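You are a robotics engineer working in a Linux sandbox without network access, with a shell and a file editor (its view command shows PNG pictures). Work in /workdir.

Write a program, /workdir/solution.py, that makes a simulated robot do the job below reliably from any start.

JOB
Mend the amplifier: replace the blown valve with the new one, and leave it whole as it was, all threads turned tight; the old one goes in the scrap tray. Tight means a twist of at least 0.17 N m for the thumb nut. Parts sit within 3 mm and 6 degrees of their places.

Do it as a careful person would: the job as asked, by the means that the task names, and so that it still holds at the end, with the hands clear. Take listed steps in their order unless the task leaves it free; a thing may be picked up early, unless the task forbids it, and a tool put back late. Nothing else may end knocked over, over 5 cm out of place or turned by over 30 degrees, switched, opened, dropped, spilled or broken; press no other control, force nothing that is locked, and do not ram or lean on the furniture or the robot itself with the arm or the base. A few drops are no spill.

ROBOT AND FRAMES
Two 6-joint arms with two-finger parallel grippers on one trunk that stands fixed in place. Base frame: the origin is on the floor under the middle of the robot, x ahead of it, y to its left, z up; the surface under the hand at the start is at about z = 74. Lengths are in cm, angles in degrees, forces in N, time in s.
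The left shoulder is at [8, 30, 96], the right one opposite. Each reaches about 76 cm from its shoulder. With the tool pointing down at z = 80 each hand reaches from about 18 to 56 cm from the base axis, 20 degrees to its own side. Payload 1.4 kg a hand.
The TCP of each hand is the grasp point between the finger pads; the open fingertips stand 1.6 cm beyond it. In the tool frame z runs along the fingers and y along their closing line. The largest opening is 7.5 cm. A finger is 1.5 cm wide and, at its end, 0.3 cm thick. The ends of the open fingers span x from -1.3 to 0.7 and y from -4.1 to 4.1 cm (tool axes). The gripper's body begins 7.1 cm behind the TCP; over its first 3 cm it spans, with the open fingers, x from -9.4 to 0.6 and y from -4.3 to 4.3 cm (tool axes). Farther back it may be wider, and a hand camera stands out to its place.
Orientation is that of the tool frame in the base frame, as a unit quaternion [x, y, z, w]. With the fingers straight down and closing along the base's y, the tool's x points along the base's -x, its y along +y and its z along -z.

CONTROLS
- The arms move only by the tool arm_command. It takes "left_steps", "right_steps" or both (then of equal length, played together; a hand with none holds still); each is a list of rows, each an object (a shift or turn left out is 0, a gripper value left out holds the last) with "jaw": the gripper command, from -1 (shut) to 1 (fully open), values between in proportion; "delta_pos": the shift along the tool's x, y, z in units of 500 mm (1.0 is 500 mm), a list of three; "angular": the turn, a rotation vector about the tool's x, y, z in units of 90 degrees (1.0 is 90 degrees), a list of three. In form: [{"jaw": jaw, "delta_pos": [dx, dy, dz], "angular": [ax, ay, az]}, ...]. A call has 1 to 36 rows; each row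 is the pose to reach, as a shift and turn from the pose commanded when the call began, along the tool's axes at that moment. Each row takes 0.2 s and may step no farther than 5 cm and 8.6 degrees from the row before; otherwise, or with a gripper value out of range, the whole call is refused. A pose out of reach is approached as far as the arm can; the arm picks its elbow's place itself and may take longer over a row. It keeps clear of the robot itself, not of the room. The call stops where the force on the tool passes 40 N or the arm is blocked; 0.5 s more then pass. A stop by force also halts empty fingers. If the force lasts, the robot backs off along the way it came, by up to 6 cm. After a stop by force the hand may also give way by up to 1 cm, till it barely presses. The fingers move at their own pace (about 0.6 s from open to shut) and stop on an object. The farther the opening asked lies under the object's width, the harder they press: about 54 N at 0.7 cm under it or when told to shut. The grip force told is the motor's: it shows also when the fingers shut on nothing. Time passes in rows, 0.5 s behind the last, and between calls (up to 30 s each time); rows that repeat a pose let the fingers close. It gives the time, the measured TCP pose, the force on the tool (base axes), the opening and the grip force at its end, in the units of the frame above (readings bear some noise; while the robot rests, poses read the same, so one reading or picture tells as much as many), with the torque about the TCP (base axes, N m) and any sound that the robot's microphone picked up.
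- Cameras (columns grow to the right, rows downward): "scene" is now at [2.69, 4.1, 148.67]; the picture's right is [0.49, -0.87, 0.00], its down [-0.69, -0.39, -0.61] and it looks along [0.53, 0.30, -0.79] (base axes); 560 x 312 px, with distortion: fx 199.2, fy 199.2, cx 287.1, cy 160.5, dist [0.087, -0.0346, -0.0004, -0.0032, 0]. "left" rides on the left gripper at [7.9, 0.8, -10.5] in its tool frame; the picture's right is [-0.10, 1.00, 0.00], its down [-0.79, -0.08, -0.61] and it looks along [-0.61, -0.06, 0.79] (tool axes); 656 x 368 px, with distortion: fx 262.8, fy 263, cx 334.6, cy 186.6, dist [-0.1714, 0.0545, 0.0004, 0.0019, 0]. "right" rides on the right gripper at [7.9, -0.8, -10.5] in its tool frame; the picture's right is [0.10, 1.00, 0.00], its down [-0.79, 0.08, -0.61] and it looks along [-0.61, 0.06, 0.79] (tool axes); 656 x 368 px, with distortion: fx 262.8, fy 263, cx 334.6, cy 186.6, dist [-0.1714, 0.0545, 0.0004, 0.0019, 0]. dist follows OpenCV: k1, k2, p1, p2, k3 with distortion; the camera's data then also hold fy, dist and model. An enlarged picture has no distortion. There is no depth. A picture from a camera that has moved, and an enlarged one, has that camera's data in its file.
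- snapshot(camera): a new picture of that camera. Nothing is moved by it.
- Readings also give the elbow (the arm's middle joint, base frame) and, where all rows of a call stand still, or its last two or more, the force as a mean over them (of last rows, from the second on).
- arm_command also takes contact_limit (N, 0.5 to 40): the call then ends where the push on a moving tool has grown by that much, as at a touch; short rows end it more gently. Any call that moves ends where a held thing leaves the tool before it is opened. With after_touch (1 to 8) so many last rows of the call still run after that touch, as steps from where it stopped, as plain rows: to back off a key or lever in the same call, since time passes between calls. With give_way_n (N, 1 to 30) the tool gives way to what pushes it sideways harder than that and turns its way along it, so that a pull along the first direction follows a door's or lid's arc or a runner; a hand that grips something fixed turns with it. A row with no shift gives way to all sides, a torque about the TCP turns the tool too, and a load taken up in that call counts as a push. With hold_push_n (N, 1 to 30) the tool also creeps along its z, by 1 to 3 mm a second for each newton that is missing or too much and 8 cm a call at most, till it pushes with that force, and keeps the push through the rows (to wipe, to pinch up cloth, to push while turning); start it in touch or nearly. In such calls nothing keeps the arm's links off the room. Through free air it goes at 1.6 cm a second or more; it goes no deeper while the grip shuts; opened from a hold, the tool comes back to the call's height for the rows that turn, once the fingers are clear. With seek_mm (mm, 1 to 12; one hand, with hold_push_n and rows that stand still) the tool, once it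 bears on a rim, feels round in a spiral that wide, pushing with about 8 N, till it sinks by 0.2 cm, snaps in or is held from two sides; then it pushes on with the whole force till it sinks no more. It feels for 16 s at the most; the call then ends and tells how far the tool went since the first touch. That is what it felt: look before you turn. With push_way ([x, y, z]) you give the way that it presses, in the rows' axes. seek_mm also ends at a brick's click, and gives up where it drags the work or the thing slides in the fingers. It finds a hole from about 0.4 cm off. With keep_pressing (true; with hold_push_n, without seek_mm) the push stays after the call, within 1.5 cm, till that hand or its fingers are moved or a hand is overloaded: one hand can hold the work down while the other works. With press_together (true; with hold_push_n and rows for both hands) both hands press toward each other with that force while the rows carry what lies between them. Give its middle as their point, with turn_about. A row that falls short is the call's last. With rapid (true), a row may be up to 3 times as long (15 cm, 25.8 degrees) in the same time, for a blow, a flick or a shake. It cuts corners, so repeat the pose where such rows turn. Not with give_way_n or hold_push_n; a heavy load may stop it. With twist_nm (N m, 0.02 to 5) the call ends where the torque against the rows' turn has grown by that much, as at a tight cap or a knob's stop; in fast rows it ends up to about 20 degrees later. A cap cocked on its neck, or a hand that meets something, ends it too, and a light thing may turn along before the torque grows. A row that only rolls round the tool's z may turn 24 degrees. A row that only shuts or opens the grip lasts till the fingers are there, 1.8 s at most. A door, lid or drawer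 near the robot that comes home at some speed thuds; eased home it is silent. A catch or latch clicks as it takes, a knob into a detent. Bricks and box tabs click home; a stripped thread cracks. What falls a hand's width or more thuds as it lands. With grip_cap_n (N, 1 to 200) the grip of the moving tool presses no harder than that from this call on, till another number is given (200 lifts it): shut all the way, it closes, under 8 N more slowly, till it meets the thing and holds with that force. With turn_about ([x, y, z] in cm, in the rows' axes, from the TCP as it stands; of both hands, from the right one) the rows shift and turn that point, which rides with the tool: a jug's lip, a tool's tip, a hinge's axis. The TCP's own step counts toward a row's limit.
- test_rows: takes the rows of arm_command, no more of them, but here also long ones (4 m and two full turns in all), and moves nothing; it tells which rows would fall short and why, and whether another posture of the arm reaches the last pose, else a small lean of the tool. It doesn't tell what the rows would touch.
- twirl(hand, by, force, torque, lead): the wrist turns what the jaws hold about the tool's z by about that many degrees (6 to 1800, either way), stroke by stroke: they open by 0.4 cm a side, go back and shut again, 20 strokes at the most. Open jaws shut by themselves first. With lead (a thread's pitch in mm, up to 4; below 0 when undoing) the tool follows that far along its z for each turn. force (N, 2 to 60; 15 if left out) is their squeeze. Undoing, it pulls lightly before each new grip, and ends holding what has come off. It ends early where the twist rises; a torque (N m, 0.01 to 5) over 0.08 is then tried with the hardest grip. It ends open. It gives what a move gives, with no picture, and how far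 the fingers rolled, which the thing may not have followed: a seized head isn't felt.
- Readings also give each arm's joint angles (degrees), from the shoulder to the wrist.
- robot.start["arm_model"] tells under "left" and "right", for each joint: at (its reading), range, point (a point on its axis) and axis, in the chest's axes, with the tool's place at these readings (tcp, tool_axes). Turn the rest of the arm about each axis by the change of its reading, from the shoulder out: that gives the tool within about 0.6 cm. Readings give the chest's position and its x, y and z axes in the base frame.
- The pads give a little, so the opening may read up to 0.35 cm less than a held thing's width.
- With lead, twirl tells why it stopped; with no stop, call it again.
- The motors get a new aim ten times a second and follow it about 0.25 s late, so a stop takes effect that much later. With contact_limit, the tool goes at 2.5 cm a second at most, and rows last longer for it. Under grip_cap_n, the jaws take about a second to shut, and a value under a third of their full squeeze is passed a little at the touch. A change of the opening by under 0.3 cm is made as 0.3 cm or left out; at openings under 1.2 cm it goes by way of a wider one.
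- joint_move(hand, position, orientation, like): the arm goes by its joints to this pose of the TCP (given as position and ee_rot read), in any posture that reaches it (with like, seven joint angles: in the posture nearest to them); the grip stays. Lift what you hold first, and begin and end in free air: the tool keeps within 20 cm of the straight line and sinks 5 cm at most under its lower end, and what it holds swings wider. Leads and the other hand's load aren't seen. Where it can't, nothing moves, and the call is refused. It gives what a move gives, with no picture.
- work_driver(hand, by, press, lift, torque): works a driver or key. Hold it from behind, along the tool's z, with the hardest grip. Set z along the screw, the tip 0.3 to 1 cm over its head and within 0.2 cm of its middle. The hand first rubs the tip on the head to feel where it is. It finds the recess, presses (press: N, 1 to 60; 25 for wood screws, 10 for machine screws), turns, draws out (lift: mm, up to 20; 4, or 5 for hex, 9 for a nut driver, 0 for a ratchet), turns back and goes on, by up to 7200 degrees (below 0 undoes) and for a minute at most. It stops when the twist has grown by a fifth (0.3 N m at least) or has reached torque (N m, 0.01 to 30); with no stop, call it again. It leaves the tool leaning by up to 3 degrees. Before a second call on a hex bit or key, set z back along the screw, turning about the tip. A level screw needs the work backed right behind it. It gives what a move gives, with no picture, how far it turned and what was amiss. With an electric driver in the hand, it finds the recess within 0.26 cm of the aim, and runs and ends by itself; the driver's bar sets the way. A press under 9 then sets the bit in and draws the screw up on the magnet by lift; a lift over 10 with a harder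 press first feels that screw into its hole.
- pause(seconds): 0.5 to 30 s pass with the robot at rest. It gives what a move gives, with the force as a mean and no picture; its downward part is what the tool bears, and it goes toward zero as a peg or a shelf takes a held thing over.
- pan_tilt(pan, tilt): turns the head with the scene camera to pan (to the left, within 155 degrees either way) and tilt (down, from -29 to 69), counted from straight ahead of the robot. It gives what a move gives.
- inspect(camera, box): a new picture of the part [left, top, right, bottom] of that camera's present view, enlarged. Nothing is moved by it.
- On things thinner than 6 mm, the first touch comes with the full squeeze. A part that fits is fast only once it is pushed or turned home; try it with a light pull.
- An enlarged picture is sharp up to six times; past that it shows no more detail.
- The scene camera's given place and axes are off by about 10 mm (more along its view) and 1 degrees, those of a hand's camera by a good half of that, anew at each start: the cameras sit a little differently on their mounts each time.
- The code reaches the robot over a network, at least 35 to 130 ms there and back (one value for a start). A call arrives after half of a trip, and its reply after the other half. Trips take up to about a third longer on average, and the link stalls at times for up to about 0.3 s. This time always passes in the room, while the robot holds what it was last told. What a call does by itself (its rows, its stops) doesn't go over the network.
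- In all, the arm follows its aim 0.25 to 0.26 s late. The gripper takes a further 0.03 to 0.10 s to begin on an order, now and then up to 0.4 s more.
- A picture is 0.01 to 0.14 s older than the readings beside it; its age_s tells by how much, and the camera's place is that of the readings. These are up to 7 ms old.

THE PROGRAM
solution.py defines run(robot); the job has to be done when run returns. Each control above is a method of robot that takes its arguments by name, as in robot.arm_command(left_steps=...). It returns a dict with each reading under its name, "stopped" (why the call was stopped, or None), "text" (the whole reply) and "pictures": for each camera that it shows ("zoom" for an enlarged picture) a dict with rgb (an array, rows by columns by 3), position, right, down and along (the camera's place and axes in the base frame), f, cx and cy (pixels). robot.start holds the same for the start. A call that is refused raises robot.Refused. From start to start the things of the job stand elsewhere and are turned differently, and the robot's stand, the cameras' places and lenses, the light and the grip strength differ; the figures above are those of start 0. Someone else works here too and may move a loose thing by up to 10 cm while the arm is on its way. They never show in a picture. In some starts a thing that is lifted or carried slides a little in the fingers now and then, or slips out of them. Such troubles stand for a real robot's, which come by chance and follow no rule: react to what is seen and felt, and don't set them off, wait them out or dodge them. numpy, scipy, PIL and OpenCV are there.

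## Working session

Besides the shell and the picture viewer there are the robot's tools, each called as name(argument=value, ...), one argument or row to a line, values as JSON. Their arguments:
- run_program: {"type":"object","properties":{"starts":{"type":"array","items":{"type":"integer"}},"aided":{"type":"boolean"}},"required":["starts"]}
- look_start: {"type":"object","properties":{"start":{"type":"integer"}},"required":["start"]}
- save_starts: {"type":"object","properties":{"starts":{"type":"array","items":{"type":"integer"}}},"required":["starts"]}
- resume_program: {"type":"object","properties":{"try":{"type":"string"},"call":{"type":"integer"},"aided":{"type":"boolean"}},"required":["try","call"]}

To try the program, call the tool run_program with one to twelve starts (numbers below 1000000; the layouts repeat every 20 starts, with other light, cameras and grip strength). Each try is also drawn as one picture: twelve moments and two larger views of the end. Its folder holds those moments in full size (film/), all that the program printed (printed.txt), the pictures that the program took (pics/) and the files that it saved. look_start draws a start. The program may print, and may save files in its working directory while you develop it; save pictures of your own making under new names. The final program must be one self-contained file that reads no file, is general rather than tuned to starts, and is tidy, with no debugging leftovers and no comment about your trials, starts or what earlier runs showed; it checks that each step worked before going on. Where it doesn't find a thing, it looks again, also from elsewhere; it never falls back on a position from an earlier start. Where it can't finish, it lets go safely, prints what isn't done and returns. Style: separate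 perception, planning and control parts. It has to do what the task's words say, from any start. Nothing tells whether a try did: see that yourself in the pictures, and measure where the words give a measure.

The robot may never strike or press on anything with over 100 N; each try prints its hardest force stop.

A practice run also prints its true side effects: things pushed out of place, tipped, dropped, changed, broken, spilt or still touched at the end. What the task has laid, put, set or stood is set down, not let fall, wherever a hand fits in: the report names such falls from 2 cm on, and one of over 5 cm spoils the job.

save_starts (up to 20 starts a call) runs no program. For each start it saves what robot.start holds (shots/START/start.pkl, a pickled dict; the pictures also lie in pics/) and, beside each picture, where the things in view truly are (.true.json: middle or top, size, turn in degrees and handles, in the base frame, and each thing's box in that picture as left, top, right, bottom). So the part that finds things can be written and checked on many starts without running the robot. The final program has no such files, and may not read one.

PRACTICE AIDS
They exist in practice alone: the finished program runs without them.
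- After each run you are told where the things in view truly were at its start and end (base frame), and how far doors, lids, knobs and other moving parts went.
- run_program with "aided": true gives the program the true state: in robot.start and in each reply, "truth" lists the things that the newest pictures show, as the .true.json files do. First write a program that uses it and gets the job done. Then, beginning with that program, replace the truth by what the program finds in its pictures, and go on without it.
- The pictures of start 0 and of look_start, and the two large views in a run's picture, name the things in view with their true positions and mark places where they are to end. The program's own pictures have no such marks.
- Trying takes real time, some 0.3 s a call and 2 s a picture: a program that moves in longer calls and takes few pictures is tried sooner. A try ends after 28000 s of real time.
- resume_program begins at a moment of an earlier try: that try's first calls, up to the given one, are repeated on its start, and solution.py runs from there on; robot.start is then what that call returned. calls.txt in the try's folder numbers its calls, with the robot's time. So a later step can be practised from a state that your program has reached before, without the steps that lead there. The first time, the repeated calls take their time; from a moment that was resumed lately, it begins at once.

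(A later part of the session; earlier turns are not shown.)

```bash
cd /workdir/dev; ls -la; wc -l p*.py; ls /workdir/runs | tail -20
```

```text
total 1832
drwxr-xr-x 3 agent agent    4096 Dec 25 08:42 .
drwxr-xr-x 7 agent agent    4096 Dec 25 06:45 ..
-rw-r--r-- 1 agent agent    5614 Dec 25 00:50 D1.pkl
-rw-r--r-- 1 agent agent     519 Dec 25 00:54 DF.pkl
-rw-r--r-- 1 agent agent    1216 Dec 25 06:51 body.py
-rw-r--r-- 1 agent agent    3199 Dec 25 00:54 bundle.py
-rw-r--r-- 1 agent agent    1582 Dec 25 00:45 dbg.py
-rw-r--r-- 1 agent agent    3091 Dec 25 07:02 e1.py
-rw-r--r-- 1 agent agent     428 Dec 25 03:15 ed.py
-rw-r--r-- 1 agent agent    1135 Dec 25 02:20 f1.py
-rw-r--r-- 1 agent agent 1497759 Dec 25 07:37 fr.pkl
-rw-r--r-- 1 agent agent    1252 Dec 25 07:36 fr.py
-rw-r--r-- 1 agent agent     988 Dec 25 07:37 fr2.py
-rw-r--r-- 1 agent agent    9965 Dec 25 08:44 hooks.py
-rw-r--r-- 1 agent agent    1380 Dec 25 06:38 k153.pkl
-rw-r--r-- 1 agent agent     580 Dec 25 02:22 ld.py
-rw-r--r-- 1 agent agent     939 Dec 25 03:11 lg.py
-rw-r--r-- 1 agent agent    3394 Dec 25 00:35 lib0.py
-rwxr-xr-x 1 agent agent    1034 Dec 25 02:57 mk.py
-rw-r--r-- 1 agent agent    3748 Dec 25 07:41 mock.py
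-rw-r--r-- 1 agent agent    1406 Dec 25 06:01 nut2.py
-rw-r--r-- 1 agent agent    1340 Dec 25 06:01 nutset.py
drwxr-xr-x 5 agent agent    4096 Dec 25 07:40 old
-rw-r--r-- 1 agent agent    4096 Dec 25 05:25 p0_geometry.py
-rw-r--r-- 1 agent agent    2828 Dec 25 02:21 p1_arm.py
-rw-r--r-- 1 agent agent   21573 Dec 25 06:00 p2_fit.py
-rw-r--r-- 1 agent agent    9496 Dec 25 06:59 p2b_search.py
-rw-r--r-- 1 agent agent    6625 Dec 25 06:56 p3_models.py
-rw-r--r-- 1 agent agent    5593 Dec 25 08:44 p4_calib.py
-rw-r--r-- 1 agent agent    8129 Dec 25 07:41 p5_control.py
-rw-r--r-- 1 agent agent   16151 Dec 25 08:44 p6_world.py
-rw-r--r-- 1 agent agent   34030 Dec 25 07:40 p7_plan.py
-rw-r--r-- 1 agent agent   37375 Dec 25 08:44 p8_skills.py
-rw-r--r-- 1 agent agent    1927 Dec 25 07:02 pl1.py
-rw-r--r-- 1 agent agent    1954 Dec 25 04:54 pl2.py
-rw-r--r-- 1 agent agent    2023 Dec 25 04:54 pl2b.py
-rw-r--r-- 1 agent agent    1019 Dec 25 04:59 pl3.py
-rw-r--r-- 1 agent agent    4282 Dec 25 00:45 poses5.pkl
-rw-r--r-- 1 agent agent    1270 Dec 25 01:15 rect.py
-rw-r--r-- 1 agent agent    1513 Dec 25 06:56 rp.py
-rw-r--r-- 1 agent agent    1483 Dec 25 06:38 slips.py
-rwxr-xr-x 1 agent agent     700 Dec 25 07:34 sm.py
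-rw-r--r-- 1 agent agent    1312 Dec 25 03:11 st1.py
-rw-r--r-- 1 agent agent    2239 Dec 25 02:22 st2.py
-rw-r--r-- 1 agent agent    1027 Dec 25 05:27 st3.py
-rw-r--r-- 1 agent agent    1416 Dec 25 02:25 st4.py
-rw-r--r-- 1 agent agent    1360 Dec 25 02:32 st5.py
-rw-r--r-- 1 agent agent     475 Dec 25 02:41 st6.py
-rw-r--r-- 1 agent agent     930 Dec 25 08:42 sur.py
-rw-r--r-- 1 agent agent   10891 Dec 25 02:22 survey.pkl
-rw-r--r-- 1 agent agent     851 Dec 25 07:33 t.py
-rwxr-xr-x 1 agent agent     424 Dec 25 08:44 tr.sh
-rw-r--r-- 1 agent agent     484 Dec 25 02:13 v1.py
-rw-r--r-- 1 agent agent     400 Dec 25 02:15 v2.py
-rw-r--r-- 1 agent agent    1134 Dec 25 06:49 x_body.py
-rw-r--r-- 1 agent agent    1032 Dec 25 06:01 x_drop.py
-rw-r--r-- 1 agent agent     853 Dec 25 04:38 x_twist.py
   141 p0_geometry.py
    60 p1_arm.py
   433 p2_fit.py
   167 p2b_search.py
   131 p3_models.py
   117 p4_calib.py
   181 p5_control.py
   299 p6_world.py
   645 p7_plan.py
   805 p8_skills.py
    28 pl1.py
    26 pl2.py
    28 pl2b.py
    14 pl3.py
  3075 total
027_start8
028_start3
029_start3
030_start3
031_start42
031_start44
031_start48
031_start54
032_start43
032_start44
032_start49
032_start54
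033_start41
033_start50
033_start52
033_start53
033_start55
033_start56
033_start57
033_start59
```

```bash
cd /workdir/dev; cat p8_skills.py | head -420
```

```text
# =============================================================================
# Control: moving about and looking
# =============================================================================

def required(plan, purpose):
    if plan is None:
        raise Trouble(f"found no way to {purpose}")
    return plan


class Lookout:
    """Moves the arms through free air and keeps the world up to date from pictures."""

    def __init__(self, rig):
        self.rig, self.arms, self.calibration = rig, rig.arms, rig.calibration
        self.world = World(rig.calibration, rig.arms)
        self.planner = Planner(self.world)

    def travel(self, arm, goal, opening=None, room=2.4):
        path = self.planner.route(arm, goal, max(arm.opening, opening or 0), room)
        arm.droop = np.zeros(6)
        arm.follow(required(path, f"move the {arm.hand} hand there"), step=2.4 if self.world.load(arm) else 4.8,
                   opening=opening)

    def rest(self, arm, room=3.5):
        if gap(arm.pose, self.planner.rest_pose(arm.hand))[0] > 4:
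            self.travel(arm, self.planner.rest_pose(arm.hand), room=room)

    def rest_arms(self):
        for arm in self.arms.values():
            self.rest(arm)

    def engage(self, hand):
        """A hand's arm, with the other arm out of its way."""
        self.rest(self.arms[other_hand(hand)])
        return self.arms[hand]

    def picture_of(self, camera, thing, pose=None, margin=8):
        corners = corners_of(self.world.shape(thing))
        return self.rig.picture(camera, apply(thing.pose if pose is None else pose, corners), margin)

    def measure_mount(self, arm):
        """Find where a hand's camera sits from how it sees the fingers at different openings."""
        fit, good = None, 0
        for opening in (7.5, 3.0, 5.0, 4.0):
            if abs(arm.opening - opening) > 0.3:
                arm.play([arm.aim] * 2, opening)
            view = self.rig.picture(arm.hand, apply(arm.pose, [(1, -6, -4), (1, 6, -4), (0, 0, 3)]))
            latest = self.world.fit_fingers(view, fit)
            if latest.support > 0.6:
                fit, good = latest, good + 1
            if good == 2:
                break
        if fit:
            self.calibration.mount[arm.hand] = inverse(fit.pose) @ CAMERA_MOUNT[arm.hand]

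    def calibrate(self, arm):
        """Learn an arm's errors by looking at the amplifier from several sides."""
        target, good = apply(self.world.chassis.pose, (0, 2, 11)), 0
        for tool in self.planner.viewpoints(arm.hand, target, (24, 30, 37, 45), 6, 6):
            self.travel(arm, tool, Arm.OPEN, room=5.5)
            view = self.picture_of(arm.hand, self.world.chassis)
            if self.world.observe_amplifier(view):
                good += 1
            elif self.world.relearn_arm(view):
                good = 1
            if good == 3:
                return
        if not good:
            raise Trouble(f"the {arm.hand} hand's camera does not find the amplifier")

    def sight_amplifier(self, camera):
        return self.world.observe_amplifier(self.picture_of(camera, self.world.chassis))

    def need_amplifier(self, arm):
        """Look at the amplifier from a hand, and from the head if that fails."""
        view = self.picture_of(arm.hand, self.world.chassis)
        if not self.world.observe_amplifier(view):
            if not self.sight_amplifier("scene"):
                raise Trouble("the amplifier is not where it was")
            self.world.relearn_arm(view)

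    def sight(self, thing, *cameras):
        """Correct the place of a thing on the table, or look for it if someone has moved it."""
        likely = None
        for camera in cameras:
            fit = self.world.fit_resting(self.picture_of(camera, thing, margin=25), thing, thing.pose, 0.6, 4)
            if fit.amount > 25 and fit.support > thing.sure:
                thing.put(fit.pose)
                return
            if fit.amount > 25 and fit.support > 0.52 and np.linalg.norm(thing.middle(fit.pose) - thing.middle()) < 1.2:
                likely = fit
        thing.lose()
        self.find_in(self.rig.picture(cameras[0]), thing)
        if likely and not thing.known:
            thing.put(likely.pose)
        if not thing.known:
            raise Trouble(f"the {thing.name} is not where it was")

    def seems_moved(self, camera, thing):
        """Whether a picture speaks against the place of a thing on the table."""
        fit = self.world.fit_resting(self.picture_of(camera, thing, margin=25), thing, thing.pose, 0.6, 4)
        return fit.amount > 25 and (fit.support < 0.45 or np.linalg.norm(thing.middle(fit.pose) - thing.middle()) > 0.6)

    def sight_load(self, arm, thing):
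        """Correct where a thing sits in the hand."""
        view = self.picture_of(arm.hand, thing, margin=25)
        fit = self.world.fit_gripped(view, thing, 0.25, 2.5)
        if fit.support < 0.75:
            wide = self.world.fit_gripped(view, thing, 0.8, 12)
            fit = wide if wide.support > fit.support + 0.1 else fit
        if fit.support > 0.5:
            thing.put(fit.pose, arm)

    def nearest_free_arms(self, target):
        arms = [arm for arm in self.arms.values() if self.world.load(arm) is None]
        return sorted(arms, key=lambda arm: np.linalg.norm(target - arm_base(arm.hand)))

    def hand_views(self, target, distances, room, count):
        """Bring a camera to some places from which it sees a point. Yields its hand at each."""
        places = ((arm, tool) for arm in self.nearest_free_arms(target)
                  for tool in self.planner.viewpoints(arm.hand, target, distances, room, min(count, 2)))
        for arm, tool in itertools.islice(places, count):
            self.travel(self.engage(arm.hand), tool, Arm.OPEN, room=room - 0.8)
            yield arm.hand

    def outlooks(self):
        """Views of the table: from the head, then from the hands, around the amplifier first."""
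        yield self.rig.overview(0.0)
        self.rest_arms()
        for pan in (25.0, -25.0):
            yield self.rig.overview(pan)
        if self.world.chassis.known:
            around = apply(self.world.chassis.pose, [(0, 14, 0), (-15, 4, 0), (15, 4, 0)])
            for target in [*around, *np.column_stack(combinations((40, 65), (0, 25, -25), TABLE))]:
                for hand in self.hand_views(target, (32, 38, 45), 5, 1):
                    yield self.rig.picture(hand)

    def find_near(self, camera, thing, guess):
        """Find out whether, and how, a thing lies near a pose."""
        view, amplifier = self.picture_of(camera, thing, guess, margin=14), thing is self.world.chassis
        pose = self.world.recognise(view, thing, guess, 2.5)
        thing.known = False
        if pose is not None and amplifier:
            self.calibration.place_amplifier(pose)
            thing.known = self.world.observe_amplifier(view)
        elif pose is not None:
            thing.put(pose)
            if len(thing.slopes) > 1 and np.linalg.norm(thing.middle() - view.pose[:3, 3]) > 36:
                self.look_closely(thing)

    def look_closely(self, thing):
        """Check with a hand's camera on a small thing that was made out from afar."""
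        for hand in self.hand_views(thing.middle(), (20, 25, 31), 3.2, 3):
            self.find_near(hand, thing, thing.pose)
            if thing.known:
                return
        thing.lose()

    def find_in(self, view, thing):
        """Look at the likeliest places in a view for a lost thing."""
        for guess in self.world.guesses(view, thing):
            self.find_near(view.camera, thing, guess)
            if thing.known:
                return

    def survey(self, needed, optional=()):
        """Find the things that are lost, and map the table."""
        for number, view in enumerate(self.outlooks()):
            if number == 0 and self.world.chassis.known:
                self.world.chassis.known = self.sight_amplifier("scene")
            for thing in [*needed, *optional] if number == 0 else needed:
                if not thing.known:
                    self.find_in(self.rig.place_view(view), thing)
            if all(thing.known for thing in needed):
                self.rest_arms()
                self.world.map_table(self.rig.overview(0.0))
                return
        raise Trouble("cannot find the " + " and the ".join(thing.name for thing in needed if not thing.known))

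    def locate(self, thing):
        """See to it that a loose thing is known, and lies level with what bears it."""
        if thing.carrier is None:
            if not thing.known:
                self.survey([self.world.chassis, thing])
            thing.put(raised(thing.pose, thing.floor(thing.pose) - thing.bottom(thing.pose)))


# =============================================================================
# Control: handling the parts
# =============================================================================

class Fitting:
    """A gripped part on its way down to its seat. `aside` and heights count from that seat."""

    def __init__(self, arm, chassis, part, pose):
        self.arm, self.chassis, self.part, self.handling = arm, chassis, part, part.handling
        self.seat = inverse(chassis.pose) @ pose
        self.aside, self.guided = np.zeros(2), False

    def tool(self, height, offset=(0, 0), spin=0.0):
        return (self.chassis.pose @ shift(*(self.aside + offset), height) @ self.seat @ turn_z(spin)
                @ inverse(self.part.offset))

    def place(self):
        x, y, height = (inverse(self.chassis.pose) @ self.part.pose)[:3, 3] - self.seat[:3, 3]
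        return np.array([x, y]), height

    def go(self, height, step):
        """Aim for a height. Returns whether the part gets down to it."""
        self.arm.move(self.tool(height), step=step, rest=1)
        return self.place()[1] < height + 0.6

    def line_up(self, height):
        """Come to a height from above, so that the joints trail as they will farther down."""
        for _ in range(3):
            self.go(height + (0.5 if self.guided else 1.3), 0.7)
            if self.guided:
                return
            if self.go(height, 0.45):
                self.arm.trim(self.tool(height), 0.6)
            if np.linalg.norm(self.place()[0] - self.aside) < self.handling.capture:
                return

    def wiggle(self, height, size):
        """Slide the part to and fro across its place while it bears down lightly."""
        angles = np.radians(144 * np.arange(10))
        tools = [self.tool(height, size * np.array([np.cos(a), np.sin(a)]), 3 * size * (n % 3 - 1))
                 for n, a in enumerate(angles)] + [self.tool(height)]
        self.arm.play([self.arm.aim_for(tool) for tool in tools for _ in range(2)])

    def lower(self, goal, enough):
        """Go down in short steps toward a height, till the part is below `enough`."""
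        search, misses, height = HoleSearch(self.aside, self.handling.capture), 0, self.place()[1]
        while True:
            start, height = self.place()[0], max(height - 1.4, goal)
            free = self.go(height, 0.35 if misses or height < 1.5 else 0.7)
            at, reached = self.place()
            if not self.guided and (free and goal > 0.5 or reached > self.handling.lift - 1.5):
                self.arm.trim(self.tool(height), 0.6)
                free = True
            if not free and enough < reached < self.handling.slides and misses % 2 == 0:
                self.wiggle(reached - 0.7, min(0.7, 0.35 + 0.1 * misses))
                (at, sunk), self.guided = self.place(), True
                if sunk < reached - 0.35:
                    self.aside, height = at, sunk
                    continue
            if reached < enough and height < goal + 0.6:
                break
            if not free:
                misses += 1
                if misses > 18:
                    raise Trouble(f"the {self.part.name} does not go on")
                search.missed(start, at)
                self.aside, height = search.best(), reached + 0.4
                self.line_up(height)
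        if misses:
            self.aside, self.guided = at, True


class Hands(Lookout):
    """Grasps, carries, sets down and mates parts."""

    def aim_from_above(self, arm, thing, grasp, planned):
        """Look at a thing from over it. Returns the tool's pose for a grasp, unless that is far from the plan."""
        tool = thing.pose @ grasp
        for _ in range(2):
            before, hover = tool, arm.pose
            if self.world.fitted(thing):
                self.need_amplifier(arm)
            else:
                self.sight(thing, arm.hand)
            tool = thing.pose @ grasp
            if ((np.array(gap(planned, tool)) > (1.6, 7)).any() or gap(hover, arm.pose)[0] > 2
                    or self.calibration.margin(arm.hand, tool) < 1.5):
                return None
            if gap(before, tool)[0] < 0.5:
                break
            arm.move(backed_off(tool, HOVER - 1), step=1)
        return tool

    def pinch(self, arm, thing, planned, opening):
        """Close a hand on a thing at a tool pose. Returns False if that has to be planned anew."""
        grasp = inverse(thing.pose) @ planned
        self.travel(self.engage(arm.hand), backed_off(planned, HOVER), opening)
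        for trusted in (self.world.fitted(thing), True):
            tool = self.aim_from_above(arm, thing, grasp, planned)
            if tool is None:
                return False
            arm.move(backed_off(tool, 2.5), step=1.2)
            arm.settle(backed_off(tool, 2.5), PINCH, 0.2, 1.5, tries=2)
            if trusted or not self.seems_moved(arm.hand, thing):
                break
            arm.move(backed_off(tool, HOVER), step=1.2)
        arm.move(tool, step=0.8)
        if gap(arm.pose, tool)[0] > 0.9:
            raise Trouble(f"something keeps the fingers from the {thing.name}")
        arm.settle(tool, PINCH, 0.1, 1.0, tries=3)
        arm.close(thing.handling.force)
        return True

    def grasp(self, thing, hold, pose):
        """Take hold of a thing, at a pose that differs from its own by a spin at most."""
        arm, handling = self.arms[hold.hand], thing.handling
        tool = pose @ handling.grasps[hold.grasp]
        thing.put(pose, thing.carrier)
        if not self.pinch(arm, thing, tool, self.planner.opening(arm.hand, thing, tool)):
            return False
        if not arm.grips(handling.width):
            raise Trouble(f"the fingers missed the {thing.name}")
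        thing.grasp = hold.grasp
        return True

    def rescue(self, thing):
        """Take a thing just as it lies, or as it sits in the hand, and leave it handier."""
        rescue, pose = required(self.planner.rescue(thing), f"get at the {thing.name}")
        arm = self.arms[rescue.hand]
        if thing.carrier is None:
            if not self.pinch(arm, thing, rescue.tool, rescue.opening):
                return
            if not arm.grips(thing.handling.width + 0.3, 0.8):
                raise Trouble(f"the fingers missed the {thing.name}")
            thing.put(arm.pose @ inverse(rescue.grasp), arm)
            thing.grasp, thing.bias, arm.droop = None, np.eye(4), np.zeros(6)
            arm.move(raised(arm.pose, HOVER), step=0.6)
        self.travel(arm, raised(pose @ inverse(thing.offset), HOVER))
        self.sight_load(arm, thing)
        self.set_down(arm, thing, raised(pose, TABLE + 0.3 - thing.bottom(pose)))
        if len(thing.slopes) > 1:
            self.look_closely(thing)
        if not thing.known:
            raise Trouble(f"the {thing.name} has rolled away")

    def learn_bias(self, arm, part):
        """A gripped part on its seat is at a known place, which shows how its fit errs."""
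        part.bias = np.eye(4)
        if self.sight_amplifier(arm.hand):
            fit = self.world.fit_gripped(self.picture_of(arm.hand, part, margin=25), part, 0.25, 2.5)
            if fit.support > 0.6 and np.linalg.norm(part.middle(fit.pose) - part.middle()) < 0.6:
                part.bias = inverse(arm.pose) @ fit.pose @ inverse(part.pose) @ arm.pose

    def take_over(self, arm, thing, pose=None):
        """Note that a thing now rides with a hand, whose pads have centred and squared it."""
        grasp = shift(-PINCH) @ inverse(thing.handling.grasps[thing.grasp])
        slip = shift(-PINCH) @ inverse(arm.pose) @ (thing.pose if pose is None else pose) @ inverse(grasp)
        x, _, z, _, swing, _ = to_twist(slip)
        thing.put(arm.pose @ shift(PINCH) @ from_twist([x, 0, z, 0, swing, 0]) @ grasp, arm)

    def lift(self, arm, thing):
        """Take a gripped thing straight up off the table or the amplifier."""
        handling, tool = thing.handling, arm.pose
        height = handling.lift if self.world.fitted(thing) else HOVER
        arm.droop = np.zeros(6)
        if self.world.fitted(thing) and handling.snaps:
            for rise in (1.2, 2.0, 2.8, 3.6):
                arm.move(raised(tool, rise), step=0.4, rest=1)
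                if arm.pose[2, 3] > tool[2, 3] + 0.4 + 0.3 * rise:
                    break
            else:
                arm.relax()
                raise Trouble(f"the {thing.name} does not come out")
        self.take_over(arm, thing, arm.pose @ inverse(tool) @ thing.pose)
        arm.move(raised(tool, max(2.0, arm.pose[2, 3] - tool[2, 3])), step=0.6)
        arm.move(raised(tool, height), step=1.2)
        arm.settle(raised(tool, height), PINCH, 0.8, 5, tries=1)
        if not arm.grips(handling.width) or arm.pose[2, 3] < tool[2, 3] + height - 1.5:
            raise Trouble(f"the {thing.name} did not come along")

    def hand_over(self, valve, giving, taking):
        giver, taker = self.arms[giving.hand], self.arms[taking.hand]
        grasp, back = VALVE_HANDLING.grasps[taking.grasp], shift(0, 0, -HandOvers.BACK)
        self.sight_load(giver, valve)
        pose, spin = required(self.planner.hand_over(valve, giving, taking), f"pass the {valve.name} across")
        self.travel(giver, pose @ inverse(valve.offset))
        self.travel(taker, valve.pose @ spin @ grasp @ back, VALVE_HANDLING.opening + 0.4)
        view = self.picture_of(taker.hand, valve, margin=30)
        doubt = self.calibration.camera_doubt(view) + spread(shift(valve.middle()), 0.35, 2)
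        fit = fit_body([view], valve.pose, valve.solids, doubt, self.world.surroundings(view, valve), spacing=5)
        pose = (fit.pose if fit.support > 0.6 else valve.pose) @ spin
        taker.move(pose @ grasp @ shift(0, 0, -3), step=1.2)
        taker.settle(pose @ grasp @ shift(0, 0, -3), PINCH, 0.15, 1.5, tries=2)
        taker.move(pose @ grasp, step=0.8)
        taker.settle(pose @ grasp, PINCH, 0.12, 1.5, tries=2)
        taker.close(VALVE_HANDLING.force)
        if not taker.grips(VALVE_HANDLING.width):
            raise Trouble(f"the {taker.hand} hand missed the {valve.name}")
        valve.grasp, valve.bias = taking.grasp, np.eye(4)
        self.take_over(taker, valve, pose)
        giver.open(VALVE_HANDLING.opening)
        giver.move(giver.pose @ back, step=1.2)
        if not taker.grips(VALVE_HANDLING.width):
            raise Trouble(f"the {valve.name} slipped")

    def bring(self, thing, place, liked=None):
        """Get a thing into a hand that can put it at a place. Returns that arm and the pose."""
        for _ in range(12):
            self.locate(thing)
            usual = thing.carrier not in self.arms.values() or thing.grasp is not None
            plan = self.planner.transfer(thing, place(), liked=liked) if usual else None
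            if plan is None and not self.world.fitted(thing):
                self.rescue(thing)
                continue
            arm = self.arms[required(plan, f"move the {thing.name}").holds[0].hand]
            if thing.carrier is arm and len(plan.holds) == 1:
                return self.engage(arm.hand), plan.end
            if thing.carrier is arm:
                self.hand_over(thing, *plan.holds[:2])
            elif self.grasp(thing, plan.holds[0], plan.start):
                if self.world.fitted(thing):
                    self.learn_bias(arm, thing)
                self.lift(arm, thing)
        raise Trouble(f"cannot get the {thing.name} in hand")

    def release(self, arm, thing, carrier=None):
        """Let go of a thing where it stands and raise the hand clear of it."""
        arm.relax()
        thing.put(thing.pose, carrier)
        arm.open(thing.handling.opening)
```

```bash
cd /workdir/dev; sed -n 420,810p p8_skills.py
```

```text
        arm.open(thing.handling.opening)
        arm.move(backed_off(arm.pose, HOVER), step=1.2)

    def set_down(self, arm, thing, pose):
        """Lower a thing from just above its place till it is borne, and let go."""
        tool = pose @ inverse(thing.offset)
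        arm.move(raised(tool, 1.2), step=1.2)
        lag = arm.pose[2, 3] - tool[2, 3] - 1.2
        if lag > 0.9:
            raise Trouble(f"something lies where the {thing.name} was to go")
        for depth in (0.55, 1.1, 1.7, 2.3):
            arm.move(raised(tool, -depth - lag), step=0.4, rest=1)
            if arm.pose[2, 3] - tool[2, 3] + depth > 0.35:
                self.release(arm, thing)
                thing.come_to_rest()
                return
        raise Trouble(f"nothing bears the {thing.name}")

    def mate(self, arm, part, pose, bottom=0.0):
        """Feel a part down onto its seat, or to `bottom` above it. The hand keeps its grip."""
        handling, fitting = part.handling, Fitting(arm, self.world.chassis, part, pose)
        self.travel(arm, fitting.tool(handling.lift))
        self.need_amplifier(arm)
        self.sight_load(arm, part)
        arm.move(fitting.tool(handling.lift), step=1)
        for catch, following in zip((None, *handling.catches), (*handling.catches, None)):
            if following is None:
                fitting.lower(bottom - 0.6, (bottom + catch) / 2)
                break
            fitting.lower(following + 0.4, following + 1.0)
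            if not fitting.guided and (catch is None or catch - following > 5):
                self.sight_amplifier(arm.hand)
                fitting.line_up(following + 0.4)
        if handling.slides:
            fitting.wiggle(bottom - 0.6, 0.3)
        arm.relax()
        part.put(self.world.chassis.pose @ shift(0, 0, bottom) @ fitting.seat, self.world.chassis)

    def press_home(self, arm, part):
        """Push a gripped part down till it snaps in, or at least withstands a light pull."""
        tool, foot, self.rig.sounds = arm.pose, part.pose[:3, 3], ""
        arm.close(40)
        for force in (12, 21, 27, 32, 36):
            arm.push(tool, foot, force)
            if "snap" in self.rig.sounds:
                break
        arm.push(tool, foot, 0)
        if "snap" not in self.rig.sounds:
            tool = arm.pose
            arm.push(tool, foot, -5)
            risen = arm.pose[2, 3] - tool[2, 3]
            arm.push(tool, foot, 3)
            if risen > 0.3:
                raise Trouble(f"the {part.name} did not snap in")

    def check_seated(self, arm, part):
        """See that a part sits on its seat."""
        self.need_amplifier(arm)
        fit = self.world.fit_seated(self.picture_of(arm.hand, part, margin=20), part)
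        off = np.linalg.norm(part.middle(fit.pose) - part.middle(self.world.chassis.pose @ part.seat))
        if fit.support < 0.5 or off > 0.6:
            part.lose()
            raise Trouble(f"the {part.name} does not sit right")


# =============================================================================
# Control: turning a thumb nut
# =============================================================================

class Wrench:
    """A hand at a thumb nut. Spins count counter-clockwise, in the nut's seat frame."""

    PITCH, FREE = 0.1, 0.6
    FIRM, TIGHT = 200, 0.3

    def __init__(self, arm, chassis, nut, grasp, low, high):
        self.arm, self.chassis, self.nut = arm, chassis, nut
        self.handling = nut.handling
        self.grasp, self.low, self.high = self.handling.grasps[grasp], low, high
        self.middle = self.spin = (low + high) / 2
        self.height = 0.0

    def nut_pose(self, spin=None):
        return self.chassis.pose @ self.nut.seat @ shift(0, 0, self.height) @ turn_z(self.spin if spin is None else spin)

    def tool(self):
        return self.nut_pose() @ self.grasp

    def advance(self, spin, threaded):
        self.height = np.clip(self.height + threaded * self.PITCH * (spin - self.spin) / 360, 0, self.FREE)
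        self.spin = spin

    def sweep(self, end, threaded, pull=0.0, step=24):
        """Motor poses for a turn to a spin, following the thread or not."""
        aims, count = [], max(1, int(np.ceil(abs(end - self.spin) / step)))
        for spin in np.linspace(self.spin, end, count + 1)[1:]:
            self.advance(spin, threaded)
            aims.append(self.arm.aim_for(raised(self.tool(), pull)))
        return aims

    def wind_back(self, spin):
        """Open the fingers and turn them to a spin."""
        self.arm.open(self.handling.opening - 0.1)
        self.arm.droop /= 2
        self.arm.play(self.sweep(spin, False), rapid=True)
        self.arm.settle(self.tool(), PINCH, 0.15, 3.0, tries=1)
        self.arm.settle(self.tool(), PINCH, 0.4, 5.0, tries=3)

    def stroke(self, end, force, pull=0.0, step=24, **options):
        """Grip the nut and turn it toward a spin. Returns the number of turns, and whether it got there."""
        arm, start = self.arm, self.spin
        aims = [arm.aim] * 2 + self.sweep(end, True, pull, step)
        free = arm.play(aims, 0, rapid=True, grip_cap_n=force, **options)
        if not free:
            x_axis = (inverse(self.nut_pose((start + end) / 2)) @ arm.pose @ inverse(self.grasp))[:3, 0]
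            self.advance((start + end) / 2 + bearing(x_axis), True)
        self.nut.put(self.nut_pose(), self.chassis)
        if not arm.grips(self.handling.width):
            raise Trouble("the fingers lost the thumb nut")
        return abs(self.spin - start) / 360, free

    def comes_off(self):
        """Pull lightly, and take the nut away if it follows."""
        self.arm.move(raised(self.tool(), 2.0), step=0.5, rest=1)
        if self.arm.pose[2, 3] < self.tool()[2, 3] + 0.9:
            self.arm.move(raised(self.tool(), 0.2), step=0.5)
            return False
        self.arm.play(self.sweep(self.middle, False, pull=2.2), rapid=True)
        self.arm.move(raised(self.tool(), HOVER), step=1.2)
        self.nut.put(self.arm.pose @ inverse(self.grasp), self.arm)
        return True

    def is_tight(self):
        """Whether a short, slow turn from a fresh and firm grip meets the twist of a tight nut."""
        self.wind_back(min(self.middle + 36, self.high))
        self.arm.play(self.sweep(self.spin - 6, False))
        self.arm.close(self.FIRM)
        return not self.stroke(max(self.spin - 60, self.low), self.FIRM, step=6, twist_nm=self.TIGHT)[1]


# =============================================================================
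# The job
# =============================================================================

@dataclass
class Step:
    """An action on a thing. The job goes on after a step that is not vital has failed."""

    label: str
    action: object
    thing: Thing = None
    vital: bool = True


class Repair(Hands):
    """The steps of the job. Each goes on from whatever state its thing is in."""

    def __init__(self, rig):
        super().__init__(rig)
        self.holds = {}

    def steps(self):
        world = self.world
        yield Step("finding the parts", self.prepare)
        for part in world.covers:
            yield Step(f"taking off the {part.name}", self.take_off, part)
            yield Step(f"picking up the {part.name}", self.stand_up, part, vital=False)
        for nut in world.nuts:
            yield Step("picking up the thumb nut", self.stand_up, nut, vital=False)
        yield Step("scrapping the blown valve", self.scrap, world.old_valve)
        for part in (world.new_valve, world.shield, world.bar, world.cage):
            yield Step(f"fitting the {part.name}", self.fit_part, part)
        for nut in sorted(world.nuts[::-1], key=lambda one: not one.known):
            yield Step("tightening a thumb nut", self.fit_nut, nut)
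        yield Step("checking the amplifier", self.finish)

    def wake(self):
        """Raise the hands from wherever they start, and move them out of the head's view."""
        for arm in self.arms.values():
            rises = np.arange(0, 12.1, 2)
            arm.move(raised(arm.pose, rises[self.calibration.margin(arm.hand, raised(arm.pose, rises)) > 0].max(initial=0)))
            self.measure_mount(arm)
            self.rest(arm)

    def prepare(self, _):
        world = self.world
        self.wake()
        self.survey([world.chassis])
        for arm in self.arms.values():
            self.calibrate(self.engage(arm.hand))
        self.rest_arms()
        self.survey([world.chassis, world.tray, world.new_valve], [world.stand])
        self.planner.choose_cage_handling()
        self.planner.allot_spots()

    def wrench_for(self, nut, hold=None):
        hold, low, high = required(self.planner.strokes(nut, hold), "turn the thumb nut")
        wrench = Wrench(self.arms[hold.hand], self.world.chassis, nut, hold.grasp, low, high)
        if self.world.fitted(nut):
            wrench.height = nut.offset[2, 3] - nut.seat[2, 3]
            if not any(self.grasp(nut, hold, wrench.nut_pose()) for _ in range(2)):
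                raise Trouble("the amplifier has moved")
        return wrench

    def unscrew(self, nut):
        wrench = self.wrench_for(nut)
        arm, turns = wrench.arm, wrench.height / wrench.PITCH
        if turns == 0:
            self.learn_bias(arm, nut)
        for count in itertools.count():
            if count:
                wrench.wind_back(wrench.low)
            if count % 5 == 1:
                self.sight_amplifier(arm.hand)
            last = turns + (wrench.high - wrench.spin) / 360 > 5.7
            turns += wrench.stroke(wrench.high, wrench.FIRM if count < 2 else 30, pull=0.7 * last)[0]
            if last and wrench.comes_off():
                return
            if turns > 12:
                raise Trouble("the thumb nut does not come off")

    def take_off(self, part):
        if part.carrier is None:
            return
        if part in self.world.nuts and self.world.fitted(part):
            self.unscrew(part)
        if part not in self.planner.spots or self.planner.transfer(part, self.planner.spot(part)) is None:
            self.planner.allot_spots()
        arm, pose = self.bring(part, lambda: required(self.planner.spot(part), f"put the {part.name} aside"))
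        self.holds[part] = Hold(arm.hand, part.grasp)
        self.travel(arm, raised(pose @ inverse(part.offset), HOVER))
        self.sight_load(arm, part)
        self.set_down(arm, part, pose)
        self.sight(part, arm.hand)

    def stand_up(self, part):
        """See to it that a part that may have fallen stands upright on the table."""
        for _ in range(7):
            self.locate(part)
            if part.carrier is None and part.stands_on_table():
                return
            self.rescue(part)
        raise Trouble(f"the {part.name} does not stand up")

    def scrap(self, valve):
        tray = self.world.tray
        self.locate(tray)
        for _ in range(3):
            arm, pose = self.bring(valve, self.planner.in_tray)
            in_tray, before = inverse(tray.pose) @ pose, tray.pose
            self.travel(arm, raised(pose @ inverse(valve.offset), HOVER))
            self.sight_load(arm, valve)
            self.sight(tray, arm.hand, "scene")
            if (np.array(gap(before, tray.pose)) < (1.5, 8)).all():
                break
        else:
            raise Trouble("the scrap tray does not stay in its place")
        self.set_down(arm, valve, tray.pose @ in_tray)
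        self.rest(arm)
        if not self.world.tray_is_filled(self.picture_of("scene", tray)):
            valve.lose()
            raise Trouble("the blown valve is not in the tray")
        self.world.things.remove(valve)

    def fit_part(self, part):
        handling, arm = part.handling, None
        if not self.world.fitted(part):
            place = self.planner.socket if part is self.world.new_valve else lambda: self.planner.seat(part)
            arm, pose = self.bring(part, place, self.holds.get(part))
            self.mate(arm, part, pose)
            if handling.snaps and angle_between(arm.pose[:3, 2], -UP) > 33:
                self.release(arm, part, self.world.chassis)
                arm = None
        if handling.snaps:
            while arm is None:
                hold, pose = required(self.planner.pressing(part), f"press the {part.name} home")
                arm = self.arms[hold.hand] if self.grasp(part, hold, pose) else None
            self.press_home(arm, part)
        if arm:
            self.release(arm, part, self.world.chassis)
            self.check_seated(arm, part)

    def screw_down(self, wrench):
        """Turn a nut till it is tight. Returns False if it jams early or never gets there."""
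        left = wrench.height / wrench.PITCH - wrench.stroke(wrench.low, 15, pull=-0.25, twist_nm=0.3)[0]
        for count in range(70):
            wrench.wind_back(wrench.high)
            if count % 5 == 0:
                self.sight_amplifier(wrench.arm.hand)
            turns, free = wrench.stroke(wrench.low, 30, pull=-0.25, twist_nm=0.15)
            left -= turns
            if not free and all(wrench.is_tight() for _ in range(3)):
                return left < 2
            if left < -5:
                break
        return False

    def fit_nut(self, nut):
        if self.world.fitted(nut):
            wrench = self.wrench_for(nut)
        else:
            arm, _ = self.bring(nut, lambda: self.planner.seat(nut), self.holds.get(nut))
            wrench = self.wrench_for(nut, Hold(arm.hand, nut.grasp))
            self.mate(arm, nut, wrench.nut_pose(), wrench.FREE)
            wrench.height = wrench.FREE
        tight = self.screw_down(wrench)
        self.release(wrench.arm, nut, self.world.chassis)
        if not tight:
            self.unscrew(nut)
            raise Trouble("the thumb nut did not run down its thread")
        nut.offset = nut.seat

    def finish(self, _):
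        self.rest_arms()
        self.rig.overview(0.0)
        if not self.sight_amplifier("scene"):
            raise Trouble("the amplifier does not look as it did")

    def back_off(self):
        """Note what has slipped, open the hands that carry nothing, and get them into free air."""
        for arm in self.arms.values():
            thing = self.world.load(arm)
            if thing and not arm.grips(thing.handling.width, 1.1):
                thing.lose()
            if self.world.load(arm) is None and arm.reading("gripper_force") > 4:
                arm.relax()
                arm.open(min(Arm.OPEN, max(arm.opening + 1.3, 3.5)))
        for arm in sorted(self.arms.values(), key=lambda one: self.world.load(one) is not None):
            arm.move(self.planner.way_out(arm), step=1.0)
            if self.world.load(arm) is None:
                self.rest(arm)

    def recover(self, thing):
        """After a trouble, look at everything afresh."""
        self.back_off()
        world = self.world
        if thing and not thing.known and thing.seat is not None and world.chassis.known:
            self.rig.overview(0.0)
            seat = world.chassis.pose @ thing.seat
            if np.linalg.norm((thing.pose - seat)[:2, 3]) < 2:
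                if world.fit_seated(self.picture_of("scene", thing, seat), thing).support > 0.7:
                    thing.put(seat, world.chassis)
        lost = [one for one in world.things if not one.known and one.carrier is None and one is not world.stand]
        self.survey([world.chassis], lost)
        self.planner.spots.clear()

    def give_up(self):
        """Put down what is in the hands, if there is a way, and move them clear."""
        for action in (self.back_off, self.put_down, self.back_off):
            try:
                action()
            except Trouble as trouble:
                print(f"While letting go: {trouble}.")

    def put_down(self):
        for arm in self.arms.values():
            thing = self.world.load(arm)
            if thing in self.world.covers:
                self.take_off(thing)
            elif thing:
                self.scrap(thing)

    def attempt(self, step):
        for count in range(6 if step.vital else 3):
            try:
                if count:
                    self.recover(step.thing)
                step.action(step.thing)
                return True
            except Trouble as trouble:
                print(f"While {step.label}: {trouble}.")
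        self.give_up()
        return False

    def run(self):
        """Returns the labels of the steps that are not done."""
        steps = self.steps()
        for step in steps:
            if not self.attempt(step) and step.vital:
                return [one.label for one in (step, *steps) if one.vital]
        return []


def run(robot):
    undone = Repair(Rig(robot)).run()
    print("Not done: " + "; ".join(undone) + "." if undone else "The amplifier is mended.")
```

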